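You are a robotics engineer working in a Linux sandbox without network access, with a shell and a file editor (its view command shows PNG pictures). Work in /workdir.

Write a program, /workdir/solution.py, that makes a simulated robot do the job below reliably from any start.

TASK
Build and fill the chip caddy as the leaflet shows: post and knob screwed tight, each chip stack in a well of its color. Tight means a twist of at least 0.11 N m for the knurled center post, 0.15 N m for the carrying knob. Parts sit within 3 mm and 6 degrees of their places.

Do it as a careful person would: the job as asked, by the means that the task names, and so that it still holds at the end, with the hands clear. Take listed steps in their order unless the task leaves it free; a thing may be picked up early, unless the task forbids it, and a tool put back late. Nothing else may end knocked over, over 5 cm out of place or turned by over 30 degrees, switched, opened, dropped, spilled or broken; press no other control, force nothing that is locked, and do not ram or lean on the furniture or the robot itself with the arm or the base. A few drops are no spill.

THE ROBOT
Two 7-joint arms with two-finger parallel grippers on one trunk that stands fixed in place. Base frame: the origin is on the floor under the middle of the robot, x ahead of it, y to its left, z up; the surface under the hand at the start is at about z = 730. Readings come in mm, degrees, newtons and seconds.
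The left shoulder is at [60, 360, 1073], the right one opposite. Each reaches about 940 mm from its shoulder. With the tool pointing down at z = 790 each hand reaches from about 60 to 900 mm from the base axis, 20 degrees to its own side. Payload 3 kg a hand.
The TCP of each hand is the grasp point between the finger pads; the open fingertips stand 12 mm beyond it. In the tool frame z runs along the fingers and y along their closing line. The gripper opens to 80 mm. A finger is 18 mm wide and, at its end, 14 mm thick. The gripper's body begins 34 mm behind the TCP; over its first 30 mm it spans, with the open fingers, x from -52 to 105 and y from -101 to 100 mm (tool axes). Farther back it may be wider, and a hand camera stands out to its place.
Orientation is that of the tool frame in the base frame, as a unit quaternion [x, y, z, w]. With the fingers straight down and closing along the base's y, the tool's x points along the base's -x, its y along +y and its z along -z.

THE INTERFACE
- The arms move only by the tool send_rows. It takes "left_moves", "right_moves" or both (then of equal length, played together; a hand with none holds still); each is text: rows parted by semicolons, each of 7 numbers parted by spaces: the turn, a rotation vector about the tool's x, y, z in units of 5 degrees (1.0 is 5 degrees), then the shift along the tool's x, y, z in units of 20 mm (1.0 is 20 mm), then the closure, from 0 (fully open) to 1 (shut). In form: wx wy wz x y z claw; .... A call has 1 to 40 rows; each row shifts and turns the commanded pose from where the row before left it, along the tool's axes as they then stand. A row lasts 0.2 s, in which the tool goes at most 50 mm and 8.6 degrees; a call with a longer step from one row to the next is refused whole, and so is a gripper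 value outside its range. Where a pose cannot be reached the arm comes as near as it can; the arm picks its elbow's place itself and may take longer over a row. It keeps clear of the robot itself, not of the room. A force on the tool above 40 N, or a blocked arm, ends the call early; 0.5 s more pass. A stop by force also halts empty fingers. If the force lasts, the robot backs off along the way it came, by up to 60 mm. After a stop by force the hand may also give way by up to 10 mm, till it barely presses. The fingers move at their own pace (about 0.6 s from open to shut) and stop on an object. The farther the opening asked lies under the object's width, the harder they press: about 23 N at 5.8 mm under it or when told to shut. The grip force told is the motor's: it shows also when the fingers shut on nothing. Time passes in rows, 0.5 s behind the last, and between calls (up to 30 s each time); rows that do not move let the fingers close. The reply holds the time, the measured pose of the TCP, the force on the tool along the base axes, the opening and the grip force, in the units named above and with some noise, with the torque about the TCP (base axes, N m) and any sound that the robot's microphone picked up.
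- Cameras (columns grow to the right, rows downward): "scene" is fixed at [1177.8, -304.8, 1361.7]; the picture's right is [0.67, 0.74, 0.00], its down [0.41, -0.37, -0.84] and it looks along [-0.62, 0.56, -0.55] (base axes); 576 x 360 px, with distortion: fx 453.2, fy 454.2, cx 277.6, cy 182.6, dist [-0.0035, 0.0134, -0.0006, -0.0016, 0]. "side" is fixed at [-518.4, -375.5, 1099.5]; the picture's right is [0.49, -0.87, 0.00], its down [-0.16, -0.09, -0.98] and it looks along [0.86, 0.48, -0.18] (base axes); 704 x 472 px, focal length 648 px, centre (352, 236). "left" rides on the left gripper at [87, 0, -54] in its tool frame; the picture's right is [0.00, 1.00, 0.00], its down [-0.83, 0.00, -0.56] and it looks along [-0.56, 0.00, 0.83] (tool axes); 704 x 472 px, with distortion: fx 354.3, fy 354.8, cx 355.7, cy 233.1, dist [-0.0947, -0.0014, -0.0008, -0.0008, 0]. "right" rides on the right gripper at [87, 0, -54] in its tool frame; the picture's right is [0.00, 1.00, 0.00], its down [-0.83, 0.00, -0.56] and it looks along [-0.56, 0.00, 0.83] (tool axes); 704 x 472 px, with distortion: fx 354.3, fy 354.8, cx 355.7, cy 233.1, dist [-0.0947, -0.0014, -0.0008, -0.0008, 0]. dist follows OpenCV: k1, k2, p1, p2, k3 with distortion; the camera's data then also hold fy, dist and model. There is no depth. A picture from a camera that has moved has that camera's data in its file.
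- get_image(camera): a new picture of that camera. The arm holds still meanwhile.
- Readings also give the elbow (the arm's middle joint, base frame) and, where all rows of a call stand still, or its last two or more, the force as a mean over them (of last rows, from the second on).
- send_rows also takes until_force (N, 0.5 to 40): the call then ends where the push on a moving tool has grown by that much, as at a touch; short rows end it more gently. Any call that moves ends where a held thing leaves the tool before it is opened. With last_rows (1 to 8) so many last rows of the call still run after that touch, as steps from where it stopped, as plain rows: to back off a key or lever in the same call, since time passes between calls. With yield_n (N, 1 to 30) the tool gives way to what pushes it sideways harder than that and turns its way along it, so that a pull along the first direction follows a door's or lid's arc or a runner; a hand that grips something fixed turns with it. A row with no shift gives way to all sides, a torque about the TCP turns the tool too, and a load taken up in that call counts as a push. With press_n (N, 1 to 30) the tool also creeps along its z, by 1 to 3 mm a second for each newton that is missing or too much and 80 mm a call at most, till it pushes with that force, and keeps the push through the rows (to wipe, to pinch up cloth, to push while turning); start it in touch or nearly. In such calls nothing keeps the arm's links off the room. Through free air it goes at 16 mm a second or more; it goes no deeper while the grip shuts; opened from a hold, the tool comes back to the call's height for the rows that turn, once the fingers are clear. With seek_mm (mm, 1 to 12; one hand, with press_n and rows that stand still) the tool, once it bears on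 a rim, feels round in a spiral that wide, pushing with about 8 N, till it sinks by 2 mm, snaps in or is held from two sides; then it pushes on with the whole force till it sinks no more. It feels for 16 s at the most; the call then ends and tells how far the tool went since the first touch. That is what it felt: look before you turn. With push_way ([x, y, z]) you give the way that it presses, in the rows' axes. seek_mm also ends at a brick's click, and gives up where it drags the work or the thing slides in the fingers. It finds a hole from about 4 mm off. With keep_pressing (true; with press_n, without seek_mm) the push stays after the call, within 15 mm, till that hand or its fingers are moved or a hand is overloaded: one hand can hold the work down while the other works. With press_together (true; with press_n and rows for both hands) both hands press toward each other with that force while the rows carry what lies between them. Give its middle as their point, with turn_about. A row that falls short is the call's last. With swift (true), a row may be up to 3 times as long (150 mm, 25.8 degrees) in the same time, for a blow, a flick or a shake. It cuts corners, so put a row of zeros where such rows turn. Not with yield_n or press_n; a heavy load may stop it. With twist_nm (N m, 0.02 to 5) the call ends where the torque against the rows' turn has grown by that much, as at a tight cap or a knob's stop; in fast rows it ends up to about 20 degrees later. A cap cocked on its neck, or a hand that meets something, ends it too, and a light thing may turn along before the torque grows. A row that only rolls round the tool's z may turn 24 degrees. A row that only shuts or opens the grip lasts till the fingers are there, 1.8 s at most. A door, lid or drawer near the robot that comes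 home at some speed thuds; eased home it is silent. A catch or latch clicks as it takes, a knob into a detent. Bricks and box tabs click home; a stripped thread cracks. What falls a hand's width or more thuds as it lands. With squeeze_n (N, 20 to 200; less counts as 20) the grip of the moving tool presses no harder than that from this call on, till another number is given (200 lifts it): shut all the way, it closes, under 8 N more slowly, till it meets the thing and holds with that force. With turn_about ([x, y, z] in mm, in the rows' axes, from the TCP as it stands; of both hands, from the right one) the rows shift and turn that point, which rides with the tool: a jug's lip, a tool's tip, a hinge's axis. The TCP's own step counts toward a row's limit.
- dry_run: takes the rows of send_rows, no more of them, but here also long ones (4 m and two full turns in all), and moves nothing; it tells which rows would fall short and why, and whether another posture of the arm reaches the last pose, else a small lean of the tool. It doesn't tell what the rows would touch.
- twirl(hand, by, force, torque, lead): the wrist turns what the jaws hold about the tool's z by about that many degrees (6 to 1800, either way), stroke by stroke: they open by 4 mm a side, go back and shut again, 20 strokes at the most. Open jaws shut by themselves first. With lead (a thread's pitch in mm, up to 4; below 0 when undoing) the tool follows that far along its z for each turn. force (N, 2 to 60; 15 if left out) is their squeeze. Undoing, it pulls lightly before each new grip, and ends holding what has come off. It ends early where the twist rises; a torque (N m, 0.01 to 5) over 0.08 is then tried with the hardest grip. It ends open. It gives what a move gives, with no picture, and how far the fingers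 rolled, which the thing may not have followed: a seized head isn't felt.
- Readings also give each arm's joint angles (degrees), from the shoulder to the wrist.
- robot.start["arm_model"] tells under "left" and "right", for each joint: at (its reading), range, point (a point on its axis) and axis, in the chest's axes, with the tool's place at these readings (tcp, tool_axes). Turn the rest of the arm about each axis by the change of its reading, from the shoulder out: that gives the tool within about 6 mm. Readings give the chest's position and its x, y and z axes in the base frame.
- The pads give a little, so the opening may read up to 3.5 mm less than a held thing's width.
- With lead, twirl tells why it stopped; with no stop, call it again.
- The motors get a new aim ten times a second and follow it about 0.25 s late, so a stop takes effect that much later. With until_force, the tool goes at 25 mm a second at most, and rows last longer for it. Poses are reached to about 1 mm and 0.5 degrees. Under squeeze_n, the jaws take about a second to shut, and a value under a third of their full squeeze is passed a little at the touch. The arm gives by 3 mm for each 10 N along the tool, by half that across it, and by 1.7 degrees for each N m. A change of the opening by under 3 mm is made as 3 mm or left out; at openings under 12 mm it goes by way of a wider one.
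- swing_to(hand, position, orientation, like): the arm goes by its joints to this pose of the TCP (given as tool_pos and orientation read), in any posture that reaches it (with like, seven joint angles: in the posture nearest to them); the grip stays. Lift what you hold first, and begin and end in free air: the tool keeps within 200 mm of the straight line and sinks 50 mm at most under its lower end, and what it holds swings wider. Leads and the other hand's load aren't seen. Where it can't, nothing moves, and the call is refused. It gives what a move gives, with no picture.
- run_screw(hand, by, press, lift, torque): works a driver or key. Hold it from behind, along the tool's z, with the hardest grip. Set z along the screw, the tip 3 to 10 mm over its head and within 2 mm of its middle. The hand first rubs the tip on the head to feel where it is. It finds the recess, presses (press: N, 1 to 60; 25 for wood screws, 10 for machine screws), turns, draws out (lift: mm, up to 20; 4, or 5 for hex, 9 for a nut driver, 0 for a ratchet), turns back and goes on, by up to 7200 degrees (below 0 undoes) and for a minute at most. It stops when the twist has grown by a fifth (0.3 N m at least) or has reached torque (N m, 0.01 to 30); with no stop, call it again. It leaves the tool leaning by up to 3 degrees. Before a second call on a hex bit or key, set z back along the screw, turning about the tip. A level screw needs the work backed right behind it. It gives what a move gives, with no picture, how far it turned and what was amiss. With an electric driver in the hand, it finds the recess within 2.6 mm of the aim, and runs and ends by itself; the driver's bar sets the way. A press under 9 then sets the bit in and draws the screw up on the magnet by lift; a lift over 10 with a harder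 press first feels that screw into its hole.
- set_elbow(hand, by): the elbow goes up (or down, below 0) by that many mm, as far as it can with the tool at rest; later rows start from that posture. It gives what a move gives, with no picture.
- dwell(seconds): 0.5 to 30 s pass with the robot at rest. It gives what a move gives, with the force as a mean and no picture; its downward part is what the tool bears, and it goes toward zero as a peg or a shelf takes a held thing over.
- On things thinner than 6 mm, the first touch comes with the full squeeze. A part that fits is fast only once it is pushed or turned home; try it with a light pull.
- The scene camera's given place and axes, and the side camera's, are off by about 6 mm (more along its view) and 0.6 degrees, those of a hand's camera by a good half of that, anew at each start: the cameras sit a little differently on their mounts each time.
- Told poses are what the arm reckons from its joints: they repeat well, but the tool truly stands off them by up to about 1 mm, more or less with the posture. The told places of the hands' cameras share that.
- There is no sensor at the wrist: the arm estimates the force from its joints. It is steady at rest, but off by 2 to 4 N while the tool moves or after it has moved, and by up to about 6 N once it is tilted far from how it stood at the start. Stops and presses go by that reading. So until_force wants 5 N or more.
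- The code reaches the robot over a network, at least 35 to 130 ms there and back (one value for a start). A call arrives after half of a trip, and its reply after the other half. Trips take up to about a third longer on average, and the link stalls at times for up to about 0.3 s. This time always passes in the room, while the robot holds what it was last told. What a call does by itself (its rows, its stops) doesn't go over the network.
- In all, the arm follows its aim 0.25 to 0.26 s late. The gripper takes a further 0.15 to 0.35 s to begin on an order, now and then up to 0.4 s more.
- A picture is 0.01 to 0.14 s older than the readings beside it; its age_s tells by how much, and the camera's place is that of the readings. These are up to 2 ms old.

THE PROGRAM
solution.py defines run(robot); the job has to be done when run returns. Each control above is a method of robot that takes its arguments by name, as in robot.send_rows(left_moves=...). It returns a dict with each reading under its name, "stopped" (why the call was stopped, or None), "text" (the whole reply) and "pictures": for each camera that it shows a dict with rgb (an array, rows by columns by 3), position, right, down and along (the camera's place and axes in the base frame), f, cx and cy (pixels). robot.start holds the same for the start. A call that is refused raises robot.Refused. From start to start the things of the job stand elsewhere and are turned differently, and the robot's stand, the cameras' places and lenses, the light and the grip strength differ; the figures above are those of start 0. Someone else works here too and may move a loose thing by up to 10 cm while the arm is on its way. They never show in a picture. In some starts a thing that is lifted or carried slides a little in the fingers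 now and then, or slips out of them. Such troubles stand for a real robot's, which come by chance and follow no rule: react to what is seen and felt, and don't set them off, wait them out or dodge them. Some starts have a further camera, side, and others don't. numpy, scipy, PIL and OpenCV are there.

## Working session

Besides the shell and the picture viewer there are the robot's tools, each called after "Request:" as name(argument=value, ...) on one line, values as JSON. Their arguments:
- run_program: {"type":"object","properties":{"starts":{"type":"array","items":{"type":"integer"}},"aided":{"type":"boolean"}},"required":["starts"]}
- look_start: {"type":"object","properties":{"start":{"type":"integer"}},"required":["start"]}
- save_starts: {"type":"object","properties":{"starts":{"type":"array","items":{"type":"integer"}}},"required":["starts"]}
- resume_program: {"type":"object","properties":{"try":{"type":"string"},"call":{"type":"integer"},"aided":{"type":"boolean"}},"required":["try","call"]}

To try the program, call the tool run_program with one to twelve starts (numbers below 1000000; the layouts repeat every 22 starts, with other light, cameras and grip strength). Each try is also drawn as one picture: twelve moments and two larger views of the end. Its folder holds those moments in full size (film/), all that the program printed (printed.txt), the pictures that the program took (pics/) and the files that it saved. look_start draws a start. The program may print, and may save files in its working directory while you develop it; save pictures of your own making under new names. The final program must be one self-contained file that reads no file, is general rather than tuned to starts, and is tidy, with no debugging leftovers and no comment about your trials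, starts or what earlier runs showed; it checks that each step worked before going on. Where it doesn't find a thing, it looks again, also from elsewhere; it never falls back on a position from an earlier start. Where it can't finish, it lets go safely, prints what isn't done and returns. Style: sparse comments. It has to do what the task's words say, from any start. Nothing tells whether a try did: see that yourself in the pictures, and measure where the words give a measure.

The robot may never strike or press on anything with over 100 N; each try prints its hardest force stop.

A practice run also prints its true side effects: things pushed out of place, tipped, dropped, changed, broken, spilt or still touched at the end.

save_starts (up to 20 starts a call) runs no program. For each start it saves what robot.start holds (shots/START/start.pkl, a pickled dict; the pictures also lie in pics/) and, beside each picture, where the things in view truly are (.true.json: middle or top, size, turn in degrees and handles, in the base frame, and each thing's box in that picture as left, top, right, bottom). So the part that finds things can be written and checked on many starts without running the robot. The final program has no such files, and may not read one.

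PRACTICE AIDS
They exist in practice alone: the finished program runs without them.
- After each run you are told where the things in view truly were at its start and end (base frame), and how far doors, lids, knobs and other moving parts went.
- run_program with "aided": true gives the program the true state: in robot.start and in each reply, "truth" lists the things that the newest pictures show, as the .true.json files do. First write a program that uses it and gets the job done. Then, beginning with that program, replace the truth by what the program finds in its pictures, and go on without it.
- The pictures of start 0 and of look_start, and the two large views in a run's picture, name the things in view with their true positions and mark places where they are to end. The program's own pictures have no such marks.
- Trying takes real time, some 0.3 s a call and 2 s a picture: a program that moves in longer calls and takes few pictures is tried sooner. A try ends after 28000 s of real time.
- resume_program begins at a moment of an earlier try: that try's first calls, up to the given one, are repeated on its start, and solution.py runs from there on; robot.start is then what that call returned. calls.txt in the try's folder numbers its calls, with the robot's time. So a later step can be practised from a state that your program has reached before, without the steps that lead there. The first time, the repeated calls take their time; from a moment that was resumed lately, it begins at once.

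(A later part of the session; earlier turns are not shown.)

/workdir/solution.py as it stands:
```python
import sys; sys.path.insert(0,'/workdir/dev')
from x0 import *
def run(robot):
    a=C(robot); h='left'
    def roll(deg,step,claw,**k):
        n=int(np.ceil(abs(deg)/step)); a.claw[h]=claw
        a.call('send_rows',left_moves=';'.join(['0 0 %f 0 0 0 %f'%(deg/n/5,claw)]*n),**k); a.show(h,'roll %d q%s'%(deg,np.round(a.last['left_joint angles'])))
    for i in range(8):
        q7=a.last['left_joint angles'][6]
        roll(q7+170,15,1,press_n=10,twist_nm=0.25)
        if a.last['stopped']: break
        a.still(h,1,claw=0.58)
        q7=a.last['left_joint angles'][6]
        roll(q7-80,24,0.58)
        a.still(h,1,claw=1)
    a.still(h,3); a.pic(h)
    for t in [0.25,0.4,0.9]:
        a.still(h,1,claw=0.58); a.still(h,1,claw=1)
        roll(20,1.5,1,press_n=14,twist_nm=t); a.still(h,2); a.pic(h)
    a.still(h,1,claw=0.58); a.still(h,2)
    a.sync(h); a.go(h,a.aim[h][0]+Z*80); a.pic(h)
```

View /workdir/v/m.png

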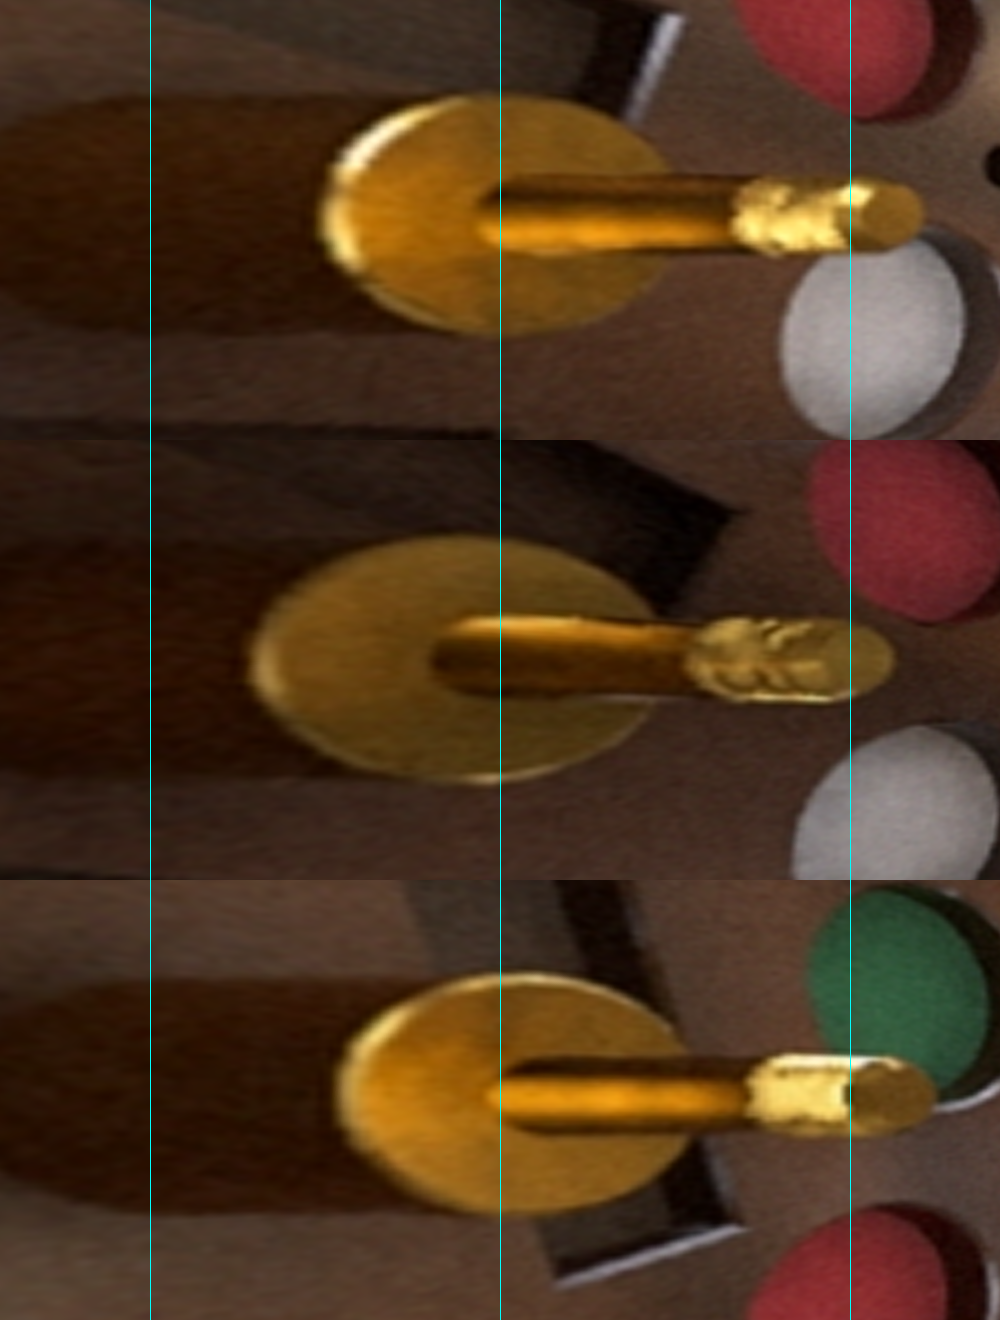

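```bash
cd /workdir; ls; ls src dev runs; wc -l src/* dev/*
```

```text
dev
pics
runs
shots
solution.py
src
start0
v
dev:
__pycache__
build.py
lib.py
m1.py
m2.py
m2lib.py
m3.py
meas.py
mont.py
t_ik.py
x0.py

runs:
003_start0
004_start0
005_start0
006_start0
007_start0
008_start0
009_start0
010_start0

src:
00_head.py
30_linkage.py
     97 src/00_head.py
     67 src/30_linkage.py
      0 dev/__pycache__
      4 dev/build.py
    166 dev/lib.py
     38 dev/m1.py
     61 dev/m2.py
     51 dev/m2lib.py
     20 dev/m3.py
     39 dev/meas.py
     16 dev/mont.py
     11 dev/t_ik.py
     94 dev/x0.py
    664 totalwc: dev/__pycache__: Is a directory
```

```bash
cd /workdir; cat src/00_head.py src/30_linkage.py; cat dev/x0.py; cat dev/build.py
```

```text
"""Builds and fills the chip caddy: post, pillars, guide plate, decks, chip stacks, knob.

Lengths are in mm and angles in degrees; poses are 4x4 matrices in the robot's base frame.
"""
import itertools

import cv2
import numpy as np
from scipy.spatial.transform import Rotation

X, Y, UP = np.eye(3)


class Trouble(Exception):
    """A step did not work out as planned."""


# ---------------------------------------------------------------- geometry

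def unit(v):
    v = np.asarray(v, float)
    return v / np.maximum(np.linalg.norm(v, axis=-1, keepdims=True), 1e-12)


def rotation(vector):
    return Rotation.from_rotvec(vector, degrees=True).as_matrix()


def rotation_vector(R):
    return Rotation.from_matrix(R).as_rotvec(degrees=True)


def turn(axis, angle):
    return rotation(np.multiply.outer(angle, axis))


def pose(R=np.eye(3), p=(0, 0, 0)):
    R, p = np.asarray(R, float), np.asarray(p, float)
    T = np.zeros(np.broadcast_shapes(R.shape[:-2], p.shape[:-1]) + (4, 4))
    T[..., :3, :3], T[..., :3, 3], T[..., 3, 3] = R, p, 1
    return T


def inverse(T):
    R = np.swapaxes(T[..., :3, :3], -1, -2)
    return pose(R, -(R @ T[..., :3, 3:])[..., 0])


def carry(T, points):
    return points @ np.swapaxes(T[..., :3, :3], -1, -2) + T[..., None, :3, 3]


def moved(T, shift):
    return pose(T[..., :3, :3], T[..., :3, 3] + shift)


def apart(A, B):
    return (np.linalg.norm(A[:3, 3] - B[:3, 3]),
            np.linalg.norm(rotation_vector(A[:3, :3].T @ B[:3, :3])))


def angle(a, b):
    return np.degrees(np.arccos(np.clip(np.sum(unit(a) * unit(b), -1), -1, 1)))


def angle_about(axis, a, b):
    return np.degrees(np.arctan2(np.cross(a, b) @ axis, np.sum(a * b, -1) - (a @ axis) * (b @ axis)))


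def along(z, x=None):
    """A rotation with the given z axis and its x axis near the given direction."""
    z = unit(z)
    if x is None:
        x = np.where(np.abs(z[..., 2:]) > 0.8, X, UP)
    y = unit(np.cross(z, x))
    return np.stack([np.cross(y, z), y, np.broadcast_to(z, y.shape)], -1)


def between(A, B, share):
    swing = rotation_vector(A[:3, :3].T @ B[:3, :3])
    return pose(A[:3, :3] @ turn(swing, share), A[:3, 3] + np.multiply.outer(share, B[:3, 3] - A[:3, 3]))


def grid(*axes):
    return np.stack(np.meshgrid(*axes, indexing="ij"), -1).reshape(-1, len(axes)).astype(float)


def span(low, high, step):
    return np.linspace(low, high, int(np.ceil(abs(high - low) / step)) + 1)


def circle(count, phase=0.0):
    a = np.radians(phase + np.arange(count) * 360 / count)
    return np.stack([np.cos(a), np.sin(a), 0 * a], -1)


DOWN = np.diag([-1.0, 1.0, -1.0])
# ---------------------------------------------------------------- arm kinematics

def two_turns(first, second, start, end):
    """Both pairs of turns about two crossed axes that bring start to end."""
    a, b = end @ first, start @ second
    rest = np.sum(start * start, -1) - a * a - b * b
    height = np.sqrt(np.where(rest > 0, rest, np.nan))
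    middle = np.outer(a, first) + np.outer(b, second)
    for sign in (1, -1):
        via = middle + sign * np.outer(height, unit(np.cross(first, second)))
        yield angle_about(first, via, end), angle_about(second, start, via)


class Linkage:
    """Forward and inverse kinematics of one arm."""

    def __init__(self, model, chest):
        self.rest = np.array(model["at"])
        self.low, self.high = np.array(model["range"]).T
        self.point = carry(chest, np.array(model["point"]))
        self.axis = unit(np.array(model["axis"]) @ chest[:3, :3].T)
        self.home = chest @ pose(np.array(model["tool_axes"]).T, model["tcp"])
        self.shoulder = self.point[0]

    def joint(self, k, change):
        R = turn(self.axis[k], np.nan_to_num(change))
        return pose(R, self.point[k] - R @ self.point[k])

    def forward(self, joints):
        """Tool poses, and the places of the elbow and the two wrist joints."""
        joints = np.atleast_2d(joints)
        T, places = np.eye(4), []
        for k in range(7):
            T = T @ self.joint(k, joints[:, k] - self.rest[k])
            if k in (3, 5, 6):
                places.append(carry(T, self.point[k:k + 1])[:, 0])
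        tool = T @ self.home
        places[2] = tool[:, :3, 3] - 207 * tool[:, :3, 2]
        return tool, np.stack(places, 1)

    def postures(self, tool):
        """All joint angles in range that reach the tool pose, over steps of the last joint."""
        last = np.arange(self.low[6], self.high[6], 2.0) - self.rest[6]
        M = tool @ inverse(self.home) @ self.joint(6, -last)
        shoulder, elbow, wrist = self.point[[0, 3, 5]]
        upper, fore = shoulder - elbow, wrist - elbow
        reach = np.linalg.norm(carry(M, wrist[None])[:, 0] - shoulder, axis=1)
        cosine = (upper @ upper + fore @ fore - reach ** 2) / (2 * np.linalg.norm(upper) * np.linalg.norm(fore))
        near = np.abs(cosine) < 1
        if not near.any():
            return np.zeros((0, 7))
        last, M = last[near], M[near]
        bend = angle_about(self.axis[3], fore, upper) - np.degrees(np.arccos(cosine[near]))
        start = carry(inverse(M), shoulder[None])[:, 0] - wrist
        end = carry(self.joint(3, -bend), shoulder[None])[:, 0] - wrist
        found = []
        for twist, nod in two_turns(self.axis[4], self.axis[5], start, end):
            R = (M @ self.joint(5, -nod) @ self.joint(4, -twist) @ self.joint(3, -bend))[:, :3, :3]
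            spine = np.tile(self.axis[2], (len(R), 1))
            for pan, lift in two_turns(self.axis[0], self.axis[1], spine, R @ self.axis[2]):
                left = (self.joint(1, -lift) @ self.joint(0, -pan))[:, :3, :3] @ R
                roll = angle_about(self.axis[2], self.axis[3], left @ self.axis[3])
                found.append(np.stack([pan, lift, roll, bend, twist, nod, last], 1))
        joints = np.concatenate(found) + self.rest
        joints = joints[np.isfinite(joints).all(1)]
        joints = self.low + (joints - self.low) % 360
        return joints[(joints <= self.high).all(1)]
import numpy as np, os, sys, time, json, pickle
from scipy.spatial.transform import Rotation as Rot
np.set_printoptions(suppress=True,precision=2,linewidth=160)
CAM=np.array([87,0,-54.]); 
CR=np.array([[0,1,0],[-0.8266,0,-0.5628],[-0.5628,0,0.8266]]).T
DOWN=np.diag([-1.,1,-1])
def rz(d): return Rot.from_euler('z',d,degrees=True).as_matrix()
def ry(d): return Rot.from_euler('y',d,degrees=True).as_matrix()
def rx(d): return Rot.from_euler('x',d,degrees=True).as_matrix()
class A:
    def __init__(s,robot):
        s.r=robot; s.last=robot.start; s.claw={'left':0,'right':0}; s.log=[]
    def pose(s,h): return np.array(s.last[h+'_tool_pos']),Rot.from_quat(s.last[h+'_orientation']).as_matrix()
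    def call(s,name,**k):
        t=time.time()
        o=getattr(s.r,name)(**k)
        if 'left_tool_pos' in o: s.last=o
        s.dt=time.time()-t
        return o
    def show(s,h,tag=''):
        l=s.last
        extra=[x for x in l['text'].split('\n') if not x.startswith(('left_','right_','chest','time','left joints','right joints','stopped'))]
        print(tag,'t',l['time'],np.array(l[h+'_tool_pos']),'F',l[h+'_ft_force'],'T',l[h+'_torque'],'w',l[h+'_grip_width'],l[h+'_grip_force'],(l['stopped'] or '')[:70],extra,'%.1fs'%s.dt)
    def go(s,h,p,R=None,step=35,claw=None,wait=0,quiet=False,**k):
        p0,R0=s.pose(h); p=np.array(p,float)
        if R is None: R=R0
        if claw is not None: s.claw[h]=claw
        rv=Rot.from_matrix(R0.T@R).as_rotvec()
        n=int(max(np.linalg.norm(p-p0)/step,np.degrees(np.linalg.norm(rv))/8,0))+1
        rows=[];Rc=R0
        for i in range(n):
            d=Rc.T@((p-p0)/n); rows.append(' '.join('%.5f'%v for v in [*(np.degrees(rv)/n/5),*(d/20),s.claw[h]]))
            Rc=Rc@Rot.from_rotvec(rv/n).as_matrix()
        rows+=['0 0 0 0 0 0 %.4f'%s.claw[h]]*wait
        s.call('send_rows',**{h+'_moves':';'.join(rows)},**k)
        p1,R1=s.pose(h)
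        if not quiet: s.show(h,'go %s err %s %s'%(h,(p1-p),np.degrees(Rot.from_matrix(R1@R.T).as_rotvec())))
    def still(s,h,n=1,claw=None,**k):
        if claw is not None: s.claw[h]=claw
        s.call('send_rows',**{h+'_moves':';'.join(['0 0 0 0 0 0 %.4f'%s.claw[h]]*n)},**k); s.show(h,'still')
    def pic(s,c): return s.call('get_image',camera=c)
    def lookpose(s,c,t,up):
        c=np.array(c,float);a=np.array(t,float)-c;a/=np.linalg.norm(a)
        r=np.cross(a,up);r/=np.linalg.norm(r);d=np.cross(a,r)
        R=Rot.from_matrix(np.array([r,d,a]).T@CR.T).as_matrix()
        return c-R@CAM,R
    def look(s,h,c,t,up):
        s.go(h,*s.lookpose(c,t,up),wait=1)
        return s.pic(h)
class B(A):
    def __init__(s,robot):
        super().__init__(robot); s.aim={h:A.pose(s,h) for h in s.claw}
        for h in s.claw: s.claw[h]=1-robot.start[h+'_grip_width']/80 if robot.start[h+'_grip_force']<3 else 1
        for h in s.claw: s.claw[h]=max(0,s.claw[h])
    def sync(s,h): s.aim[h]=s.pose(h)
    def go(s,h,p,R=None,step=40,claw=None,wait=0,quiet=False,**k):
        p0,R0=s.aim[h]; p=np.array(p,float)
        if R is None: R=R0
        if claw is not None: s.claw[h]=claw
        rv=Rot.from_matrix(R0.T@R).as_rotvec()
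        n=int(max(np.linalg.norm(p-p0)/step,np.degrees(np.linalg.norm(rv))/8,0))+1
        rows=[];Rc=R0
        for i in range(n):
            d=Rc.T@((p-p0)/n); rows.append(' '.join('%.5f'%v for v in [*(np.degrees(rv)/n/5),*(d/20),s.claw[h]]))
            Rc=Rc@Rot.from_rotvec(rv/n).as_matrix()
        rows+=['0 0 0 0 0 0 %.4f'%s.claw[h]]*wait
        s.call('send_rows',**{h+'_moves':';'.join(rows)},**k)
        p1,R1=s.pose(h); s.aim[h]=(p,R)
        if not quiet: s.show(h,'go %s err %s %s'%(h[0],(p1-p),np.degrees(Rot.from_matrix(R1@R.T).as_rotvec()).round(1)))
        if s.last['stopped'] or np.linalg.norm(p1-p)>2: s.sync(h)
    def settle(s,h,p,R):
        for i in range(3):
            if np.linalg.norm(s.pose(h)[0]-p)<0.4: break
            s.sync(h); s.go(h,p,R)
def tool(z,y):
    z=np.array(z,float);z/=np.linalg.norm(z);y=np.array(y,float);y-=z*(y@z);y/=np.linalg.norm(y); return np.array([np.cross(y,z),y,z]).T
import lib
Z=np.array([0,0,1.])
class C(B):
    def __init__(s,robot,model=None):
        super().__init__(robot); st=pickle.load(open('/workdir/shots/0/start.pkl','rb'))
        chest=lib.pose(np.array(st['chest axes']).T,st['chest position'])
        s.L={h:lib.Linkage(st['arm_model'][h],chest) for h in s.claw}
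    def best(s,h,p,R):
        L=s.L[h]; Q=L.postures(lib.pose(R,p))
        if not len(Q): return None,1e9
        m=np.minimum(Q-L.low,L.high-Q); el=L.forward(Q)[1][:,0]
        c=(np.maximum(0,30-m)**2).sum(1)/100+(1400-el[:,2])/50+np.abs(Q-s.last[h+'_joint angles']).max(1)/60+np.maximum(0,np.abs(el[:,1])-400)/20
        k=np.argmin(c); return Q[k],c[k]
    def swing(s,h,p,R):
        q,c=s.best(h,p,R); t=s.last['time']
        s.call('swing_to',hand=h,position=[float(x) for x in p],orientation=Rot.from_matrix(R).as_quat().tolist(),like=q.tolist())
        s.aim[h]=(np.array(p,float),R); p1,R1=s.pose(h)
        s.show(h,'swing %.1fs err %s %s q %s got %s'%(s.last['time']-t,p1-p,np.degrees(Rot.from_matrix(R1@R.T).as_rotvec()).round(1),q.round(),np.round(s.last[h+'_joint angles'])))
import glob,sys
s='\n\n'.join(open(f).read().rstrip()+'\n' for f in sorted(glob.glob('/workdir/src/*.py')))
open('/workdir/dev/lib.py','w').write(s)
if 'final' in sys.argv: open('/workdir/solution.py','w').write(s)
```

```bash
cd /workdir; cat dev/meas.py dev/m1.py dev/m2lib.py dev/mont.py; cat solution.py
```

```text
import numpy as np, cv2, json, glob
from scipy.spatial.transform import Rotation as Rot
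from scipy.optimize import least_squares
np.set_printoptions(suppress=True,precision=2,linewidth=160)
class V:
    def __init__(s,f):
        s.name=f; j=json.load(open(f.replace('.png','.json'))); s.rgb=cv2.imread(f)[:,:,::-1].copy()
        s.p0=np.array(j['position']); s.R0=Rot.from_matrix(np.array([j['right'],j['down'],j['along']]).T).as_matrix()
        s.j=j; s.fix(np.zeros(6)); s.img=cv2.GaussianBlur(np.sqrt(s.rgb.astype(np.float32))*16,(0,0),0.6); s.fs=1;s.dc=np.zeros(2)
    def fix(s,c): s.p=s.p0+s.R0@c[:3]; s.R=s.R0@Rot.from_rotvec(np.radians(c[3:6])).as_matrix()
    def proj(s,P):
        q=(P-s.p)@s.R; x=q[...,0]/q[...,2]; y=q[...,1]/q[...,2]; k1,k2,p1,p2,k3=s.j.get('dist',[0]*5); r=x*x+y*y; d=1+r*(k1+r*(k2+r*k3))
        return np.stack([s.fs*s.j['f']*(x*d+2*p1*x*y+p2*(r+2*x*x))+s.j['cx'],s.fs*s.j.get('fy',s.j['f'])*(y*d+p1*(r+2*y*y)+2*p2*x*y)+s.j['cy']],-1)
    def ray(s,uv):
        K=np.array([[s.j['f'],0,s.j['cx']],[0,s.j.get('fy',s.j['f']),s.j['cy']],[0,0,1]])
        xy=cv2.undistortPointsIter(np.array(uv,float).reshape(-1,1,2),K,np.array(s.j.get('dist',[0]*5),float),None,None,(3,30,1e-9)).reshape(-1,2)
        d=np.c_[xy,np.ones(len(xy))]@s.R.T; return d/np.linalg.norm(d,axis=1,keepdims=True)
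    def atz(s,uv,z):
        d=s.ray(uv); return s.p+d*((z-s.p[2])/d[:,2])[:,None]
    def edges(s,P,T,rng):
        uv=s.proj(P); t=s.proj(P+T*0.1)-uv; n=np.stack([-t[:,1],t[:,0]],1); n/=np.linalg.norm(n,axis=1,keepdims=True)
        o=np.arange(-rng-1,rng+1.01,0.5); g=uv[:,None]+n[:,None]*o[None,:,None]
        pr=cv2.remap(s.img,g[...,0].astype(np.float32),g[...,1].astype(np.float32),cv2.INTER_LINEAR)
        d=np.linalg.norm(pr[:,2:]-pr[:,:-2],axis=2); oo=o[1:-1]
        k=np.clip(np.argmax(d*np.exp(-0.5*(oo/rng)**2),1),1,len(oo)-2); i=np.arange(len(k))
        a,b,c=d[i,k-1],d[i,k],d[i,k+1]; off=oo[k]+0.5*np.clip(0.5*(a-c)/(a-2*b+c-1e-6),-1,1)
        ok=(b>6)&(uv[:,0]>rng+2)&(uv[:,0]<s.rgb.shape[1]-rng-3)&(uv[:,1]>rng+2)&(uv[:,1]<s.rgb.shape[0]-rng-3)
        return uv+n*off[:,None],n,ok
    def ortho(s,c,ex,ey,w,h,res):
        X,Y=np.meshgrid(np.arange(-w,w,res),np.arange(-h,h,res)); uv=s.proj(c+X[...,None]*ex+Y[...,None]*ey).astype(np.float32)
        return cv2.remap(s.rgb,uv[...,0],uv[...,1],cv2.INTER_CUBIC)
def circ(c,r,n=40):
    a=np.arange(n)*2*np.pi/n; u=np.c_[np.cos(a),np.sin(a),0*a]; return c+r*u,np.c_[-u[:,1],u[:,0],0*a],u
def draw(v,Ps,s=2):
    im=cv2.resize(v.rgb,None,fx=s,fy=s,interpolation=cv2.INTER_CUBIC)
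    for u in (v.proj(Ps)+0.5)*s-0.5:
        if np.all(np.abs(u)<5000): cv2.circle(im,(int(round(u[0])),int(round(u[1]))),1,(255,255,0),-1)
    return im
def save(im,n='m'): cv2.imwrite('/workdir/v/%s.png'%n,np.ascontiguousarray(im[:,:,::-1]))
from meas import *
vs=[V(f'/workdir/runs/004_start0/pics/{n}_left.png') for n in ['027','030','032','034','037','039','041','044','056']]+[V(f'/workdir/runs/003_start0/pics/{n}_left.png') for n in ['014','016']]
vs+=[V(f'/workdir/runs/005_start0/pics/{n}_left.png') for n in ['003','006','008','010']]
names='cx cy cz yaw R wr wR depth hr hR ha sx sy0 sy1 rb'.split()
x0=np.array([588,255,760,0,108,21,79,9,4.6,95,22.5,31,20,40,20.5]+[0]*6+[1.0])
def model(x,v):
    d=dict(zip(names,x)); c=x[:3]; out=[]
    Rz=Rot.from_euler('z',d['yaw'],degrees=True).as_matrix()
    P,T,u=circ(c,d['R'],120); out.append((P,T,np.ones(len(P),bool)))
    for k in range(8):
        w=c+Rz@np.array([np.cos(k*np.pi/4),np.sin(k*np.pi/4),0])*d['wR']
        P,T,u=circ(w,d['wr']); out.append((P,T,np.ones(len(P),bool)))
        P,T,u=circ(w-[0,0,d['depth']],d['rb']); top=P+(v.p-P)*(d['depth']/(v.p[2]-P[:,2]))[:,None]
        out.append((P,T,np.linalg.norm(top-w,axis=1)<d['wr']-2))
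    for k in range(4):
        a=np.radians(d['ha']+90*k); w=c+Rz@np.array([np.cos(a),np.sin(a),0])*d['hR']
        P,T,u=circ(w,d['hr'],20); out.append((P,T,np.ones(len(P),bool)))
    for s in (-1,1):
        for y in (d['sy0'],d['sy1']):
            t=np.linspace(-25,25,12); out.append((c+np.c_[t,0*t+s*y,0*t]@Rz.T,np.tile(Rz[:,0],(12,1)),np.ones(12,bool)))
        for xx in (-d['sx'],d['sx']):
            t=np.linspace(24,36,5); out.append((c+np.c_[0*t+xx,s*t,0*t]@Rz.T,np.tile(Rz[:,1],(5,1)),np.ones(5,bool)))
    return [np.concatenate(z) for z in zip(*out)]
x=x0.copy()
for it,rng in enumerate([10,6,4,3,2,2]):
    obs=[]
    for v in vs:
        v.fix(x[15:21]); P,T,m=model(x,v); e,n,ok=v.edges(P,T,rng); obs.append((e,n,ok&m))
    def res(x):
        r=[]
        for v,(e,n,ok) in zip(vs,obs):
            v.fix(x[15:21]); v.fs=x[21]; P,T,m=model(x,v); r.append(((v.proj(P)-e)*n).sum(1)[ok])
        return np.concatenate(r+[(x[:15]-x0[:15])*(3 if it<3 else 0.01)*np.r_[0,0,0,0,np.ones(11)],[(x[21]-1)*(1e4)]])
    s=least_squares(res,x,loss='soft_l1',f_scale=0.5,max_nfev=8); x=s.x
    print(np.median(np.abs(s.fun)),{n:round(float(a),2) for n,a in zip(names,x)},x[15:],x[21])
r=s.fun;i=0
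for v,(e,n,ok) in zip(vs,obs): print(v.name[-12:],np.median(np.abs(r[i:i+ok.sum()])).round(2),end='; '); i+=ok.sum()
P,T,m=model(x,vs[2]); save(draw(vs[2],P[m]))
from meas import *
import sys
C=np.array([-0.92,-1.66,5.1,0.11,0.33,-0.09])
def L(ns,run="005_start0"):
    vs=[V(f'/workdir/runs/{run}/pics/{n}_left.png') for n in ns.split()]
    for v in vs: v.fix(C)
    return vs
def hits(o,d,cyl):
    out=np.zeros(len(d),bool)
    for h0,h1,r in cyl:
        a=d[:,0]**2+d[:,1]**2; b=o[0]*d[:,0]+o[1]*d[:,1]; c=o[0]**2+o[1]**2-r*r; q=b*b-a*c; s=np.sqrt(np.maximum(q,0))
        t0,t1=(-b-s)/a,(-b+s)/a; u0,u1=(h0-o[2])/d[:,2],(h1-o[2])/d[:,2]
        out|=(q>0)&(np.maximum(t0,np.minimum(u0,u1))<np.minimum(t1,np.maximum(u0,u1)))
    return out
def outline(p,R,cyl,eye):
    o=R.T@(eye-p); P=[];T=[]
    for h0,h1,r in cyl:
        phi=np.arctan2(o[1],o[0]); be=np.arccos(min(r/np.hypot(o[0],o[1]),1))
        for a in (phi-be,phi+be):
            h=h0+(h1-h0)*np.linspace(0.15,0.85,10); P.append(np.c_[0*h+r*np.cos(a),0*h+r*np.sin(a),h]); T.append(np.tile([0,0,1.],(10,1)))
        for h in (h0,h1):
            p_,t_,u=circ(np.array([0,0,h]),r,24); P.append(p_);T.append(t_)
    P=np.concatenate(P);T=np.concatenate(T)
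    d=P-o; n=np.cross(d,T); n/=np.linalg.norm(n,axis=1,keepdims=True)
    m=(hits(o,d+0.5*n,cyl)!=hits(o,d-0.5*n,cyl))&(hits(o,d+1.2*n,cyl)!=hits(o,d-1.2*n,cyl))
    return P@R.T+p,T@R.T,m
def frame(a):
    a=a/np.linalg.norm(a); u=np.cross(a,[0.3,0.9,0.1] if abs(a[2])>0.7 else [0,0,1]); u/=np.linalg.norm(u); return np.array([u,np.cross(a,u),a]).T
def fit(vs,p,a,dims,mk,name):
    R0=frame(np.array(a,float)); x0=np.r_[p,0,0,dims].astype(float); x=x0.copy()
    def pose(x): return x[:3],R0@Rot.from_rotvec(np.radians([x[3],x[4],0])).as_matrix(),mk(x[5:])
    for it,rng in enumerate([8,6,4,4,3,3,2,2]):
        obs=[]
        for v in vs:
            P,T,m=outline(*pose(x),v.p); e,n,ok=v.edges(P,T,rng); obs.append((e,n,ok&m))
        def res(x): return np.concatenate([((v.proj(outline(*pose(x),v.p)[0])-e)*n).sum(1)[ok] for v,(e,n,ok) in zip(vs,obs)]+[(x[5:]-x0[5:])*(3 if it<2 else .05)])
        s=least_squares(res,x,loss='cauchy',f_scale=1.0,max_nfev=6); x=s.x
    p,R,cyl=pose(x); print(name,np.median(np.abs(s.fun)).round(2),p,R[:,2],x[5:])
    ims=[]
    for v in vs[:4]:
        ex=R[:,2]; ey=np.cross(ex,v.p-p); ey/=np.linalg.norm(ey); im=v.ortho(p+ex*35,ex,ey,45,22,0.2)
        for h0,h1,r in cyl:
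            for hh in (h0,h1):
                for rr in (-r,r): cv2.circle(im,(int((hh+10)*5),int((rr+22)*5)),2,(0,255,255),-1)
        ims.append(im)
    return np.hstack(ims)
def tri(obs):
    A=np.zeros((3,3));b=np.zeros(3)
    for v,uv in obs:
        d=v.ray(np.array([uv])/0.8)[0]; M=np.eye(3)-np.outer(d,d); A+=M;b+=M@v.p
    return np.linalg.solve(A,b)
import sys,glob
from PIL import Image, ImageDraw
def mont(files,out,s=1.0,cols=2,crop=None):
    ims=[Image.open(f).convert('RGB') for f in files]
    if crop: ims=[im.crop(crop) for im in ims]
    w,h=int(max(i.width for i in ims)*s),int(max(i.height for i in ims)*s)
    W=Image.new('RGB',(w*cols,h*((len(ims)+cols-1)//cols)))
    for i,(im,f) in enumerate(zip(ims,files)):
        im=im.resize((int(im.width*s),int(im.height*s)),Image.LANCZOS); ImageDraw.Draw(im).text((4,4),f.split('/')[-1],fill=(255,255,0))
        W.paste(im,((i%cols)*w,(i//cols)*h))
    W.save(out)
if __name__=='__main__':
    run=glob.glob('/workdir/runs/%s*'%sys.argv[1])[0]; s=float(sys.argv[2]); cols=int(sys.argv[3])
    fs=[]
    for n in sys.argv[4:]: fs+=sorted(glob.glob(run+'/'+(n if '/' in n else 'pics/'+n)+'*.png'))
    mont(fs,'/workdir/v/m.png',s,cols)
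import sys; sys.path.insert(0,'/workdir/dev')
from x0 import *
def run(robot):
    a=C(robot); h='left'
    def roll(deg,step,claw,**k):
        n=int(np.ceil(abs(deg)/step)); a.claw[h]=claw
        a.call('send_rows',left_moves=';'.join(['0 0 %f 0 0 0 %f'%(deg/n/5,claw)]*n),**k); a.show(h,'roll %d q%s'%(deg,np.round(a.last['left_joint angles'])))
    for i in range(8):
        q7=a.last['left_joint angles'][6]
        roll(q7+170,15,1,press_n=10,twist_nm=0.25)
        if a.last['stopped']: break
        a.still(h,1,claw=0.58)
        q7=a.last['left_joint angles'][6]
        roll(q7-80,24,0.58)
        a.still(h,1,claw=1)
    a.still(h,3); a.pic(h)
    for t in [0.25,0.4,0.9]:
        a.still(h,1,claw=0.58); a.still(h,1,claw=1)
        roll(20,1.5,1,press_n=14,twist_nm=t); a.still(h,2); a.pic(h)
    a.still(h,1,claw=0.58); a.still(h,2)
    a.sync(h); a.go(h,a.aim[h][0]+Z*80); a.pic(h)
```

```bash
cd /workdir; ls runs/*/pics | head -150; ls shots/0 shots/0/pics; cat shots/0/pics/*scene.true.json | head -60
```

```text
runs/003_start0/pics:
000_left.json
000_left.png
000_right.json
000_right.png
000_scene.json
000_scene.png
000_side.json
000_side.png
002_left.json
002_left.png
004_left.json
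004_left.png
007_left.json
007_left.png
009_left.json
009_left.png
011_left.json
011_left.png
014_left.json
014_left.png
016_left.json
016_left.png
018_right.json
018_right.png
021_right.json
021_right.png
023_right.json
023_right.png
025_right.json
025_right.png

runs/004_start0/pics:
000_left.json
000_left.png
000_right.json
000_right.png
000_scene.json
000_scene.png
000_side.json
000_side.png
027_left.json
027_left.png
030_left.json
030_left.png
032_left.json
032_left.png
034_left.json
034_left.png
037_left.json
037_left.png
039_left.json
039_left.png
041_left.json
041_left.png
044_left.json
044_left.png
049_right.json
049_right.png
051_right.json
051_right.png
055_right.json
055_right.png
056_left.json
056_left.png

runs/005_start0/pics:
000_left.json
000_left.png
000_right.json
000_right.png
000_scene.json
000_scene.png
000_side.json
000_side.png
003_left.json
003_left.png
006_left.json
006_left.png
008_left.json
008_left.png
010_left.json
010_left.png
014_left.json
014_left.png
016_left.json
016_left.png
019_left.json
019_left.png
021_left.json
021_left.png
023_left.json
023_left.png
026_left.json
026_left.png
028_left.json
028_left.png
030_left.json
030_left.png
033_left.json
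033_left.png
035_left.json
035_left.png
037_left.json
037_left.png
040_left.json
040_left.png
042_left.json
042_left.png
046_left.json
046_left.png

runs/006_start0/pics:
000_left.json
000_left.png
000_right.json
000_right.png
000_scene.json
000_scene.png
000_side.json
000_side.png
005_right.json
005_right.png
007_right.json
007_right.png
010_right.json
010_right.png
019_right.json
019_right.png
021_left.json
021_left.png

runs/007_start0/pics:
000_left.json
000_left.png
000_right.json
000_right.png
000_scene.json
000_scene.png
000_side.json
000_side.png
007_right.json
007_right.png
010_right.json
010_right.png
014_right.json
014_right.png
016_left.json
016_left.png
020_left.json
shots/0:
pics
start.pkl

shots/0/pics:
000_left.json
000_left.png
000_left.true.json
000_right.json
000_right.png
000_right.true.json
000_scene.json
000_scene.png
000_scene.true.json
000_side.json
000_side.png
000_side.true.json
{"time_s": 0.0, "things": [{"name": "caddy base", "centre": [588.0, 255.0, 755.0], "size": [216.0, 216.0, 33.0], "yaw": 0.0, "tilt": 0, "foot_top_z": [739.0, 772.0], "box": [243, 178, 339, 242]}, {"name": "brass pillar", "centre": [779.0, 6.0, 755.0], "size": [14.0, 14.0, 51.0], "yaw": 14.0, "tilt": 0, "foot_top_z": [730.0, 781.0], "box": [256, 303, 264, 326]}, {"name": "brass pillar", "centre": [650.0, 22.0, 764.0], "size": [14.0, 14.0, 51.0], "yaw": 3.0, "tilt": 0, "foot_top_z": [739.0, 790.0], "box": [218, 254, 227, 277]}, {"name": "brass pillar", "centre": [740.0, 20.0, 764.0], "size": [14.0, 14.0, 51.0], "yaw": -178.0, "tilt": 0, "foot_top_z": [739.0, 790.0], "box": [248, 282, 257, 305]}, {"name": "brass pillar", "centre": [743.0, 82.0, 764.0], "size": [14.0, 14.0, 51.0], "yaw": 49.0, "tilt": 0, "foot_top_z": [739.0, 790.0], "box": [276, 266, 283, 289]}, {"name": "guide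 plate", "centre": [370.0, 127.0, 751.0], "size": [214.0, 214.0, 24.0], "yaw": 0.0, "tilt": 0, "foot_top_z": [739.0, 763.0], "box": [144, 166, 235, 219]}, {"name": "white chip stack", "centre": [852.0, 267.0, 780.0], "size": [39.0, 39.0, 83.0], "yaw": -54.0, "tilt": 0, "foot_top_z": [739.0, 822.0], "box": [378, 231, 407, 279]}, {"name": "red chip stack", "centre": [751.0, 343.0, 780.0], "size": [39.0, 39.0, 83.0], "yaw": 47.0, "tilt": 0, "foot_top_z": [739.0, 822.0], "box": [363, 193, 387, 235]}, {"name": "green chip stack", "centre": [855.0, 96.0, 780.0], "size": [39.0, 39.0, 83.0], "yaw": 84.0, "tilt": 0, "foot_top_z": [739.0, 822.0], "box": [318, 277, 345, 330]}, {"name": "blue chip stack", "centre": [751.0, 199.0, 780.0], "size": [39.0, 39.0, 83.0], "yaw": 141.0, "tilt": 0, "foot_top_z": [739.0, 822.0], "box": [317, 221, 340, 268]}, {"name": "white chip stack", "centre": [751.0, 127.0, 780.0], "size": [39.0, 39.0, 83.0], "yaw": -172.0, "tilt": 0, "foot_top_z": [739.0, 822.0], "box": [289, 238, 313, 286]}, {"name": "red chip stack", "centre": [824.0, 199.0, 780.0], "size": [39.0, 39.0, 83.0], "yaw": -125.0, "tilt": 0, "foot_top_z": [739.0, 822.0], "box": [344, 240, 371, 289]}, {"name": "green chip stack", "centre": [751.0, 271.0, 780.0], "size": [39.0, 39.0, 83.0], "yaw": -78.0, "tilt": 0, "foot_top_z": [739.0, 822.0], "box": [341, 206, 364, 250]}, {"name": "blue chip stack", "centre": [857.0, 367.0, 780.0], "size": [39.0, 39.0, 83.0], "yaw": -3.0, "tilt": 0, "foot_top_z": [739.0, 822.0], "box": [411, 211, 439, 256]}, {"name": "purple card deck", "centre": [295.0, 358.0, 783.0], "size": [58.0, 18.0, 89.0], "yaw": 157.0, "tilt": 0, "foot_top_z": [739.0, 828.0], "box": [239, 115, 253, 153]}, {"name": "purple card deck", "centre": [411.0, 320.0, 783.0], "size": [58.0, 18.0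, 89.0], "yaw": 0.0, "tilt": 0, "foot_top_z": [739.0, 828.0], "box": [252, 134, 273, 173]}]}
```

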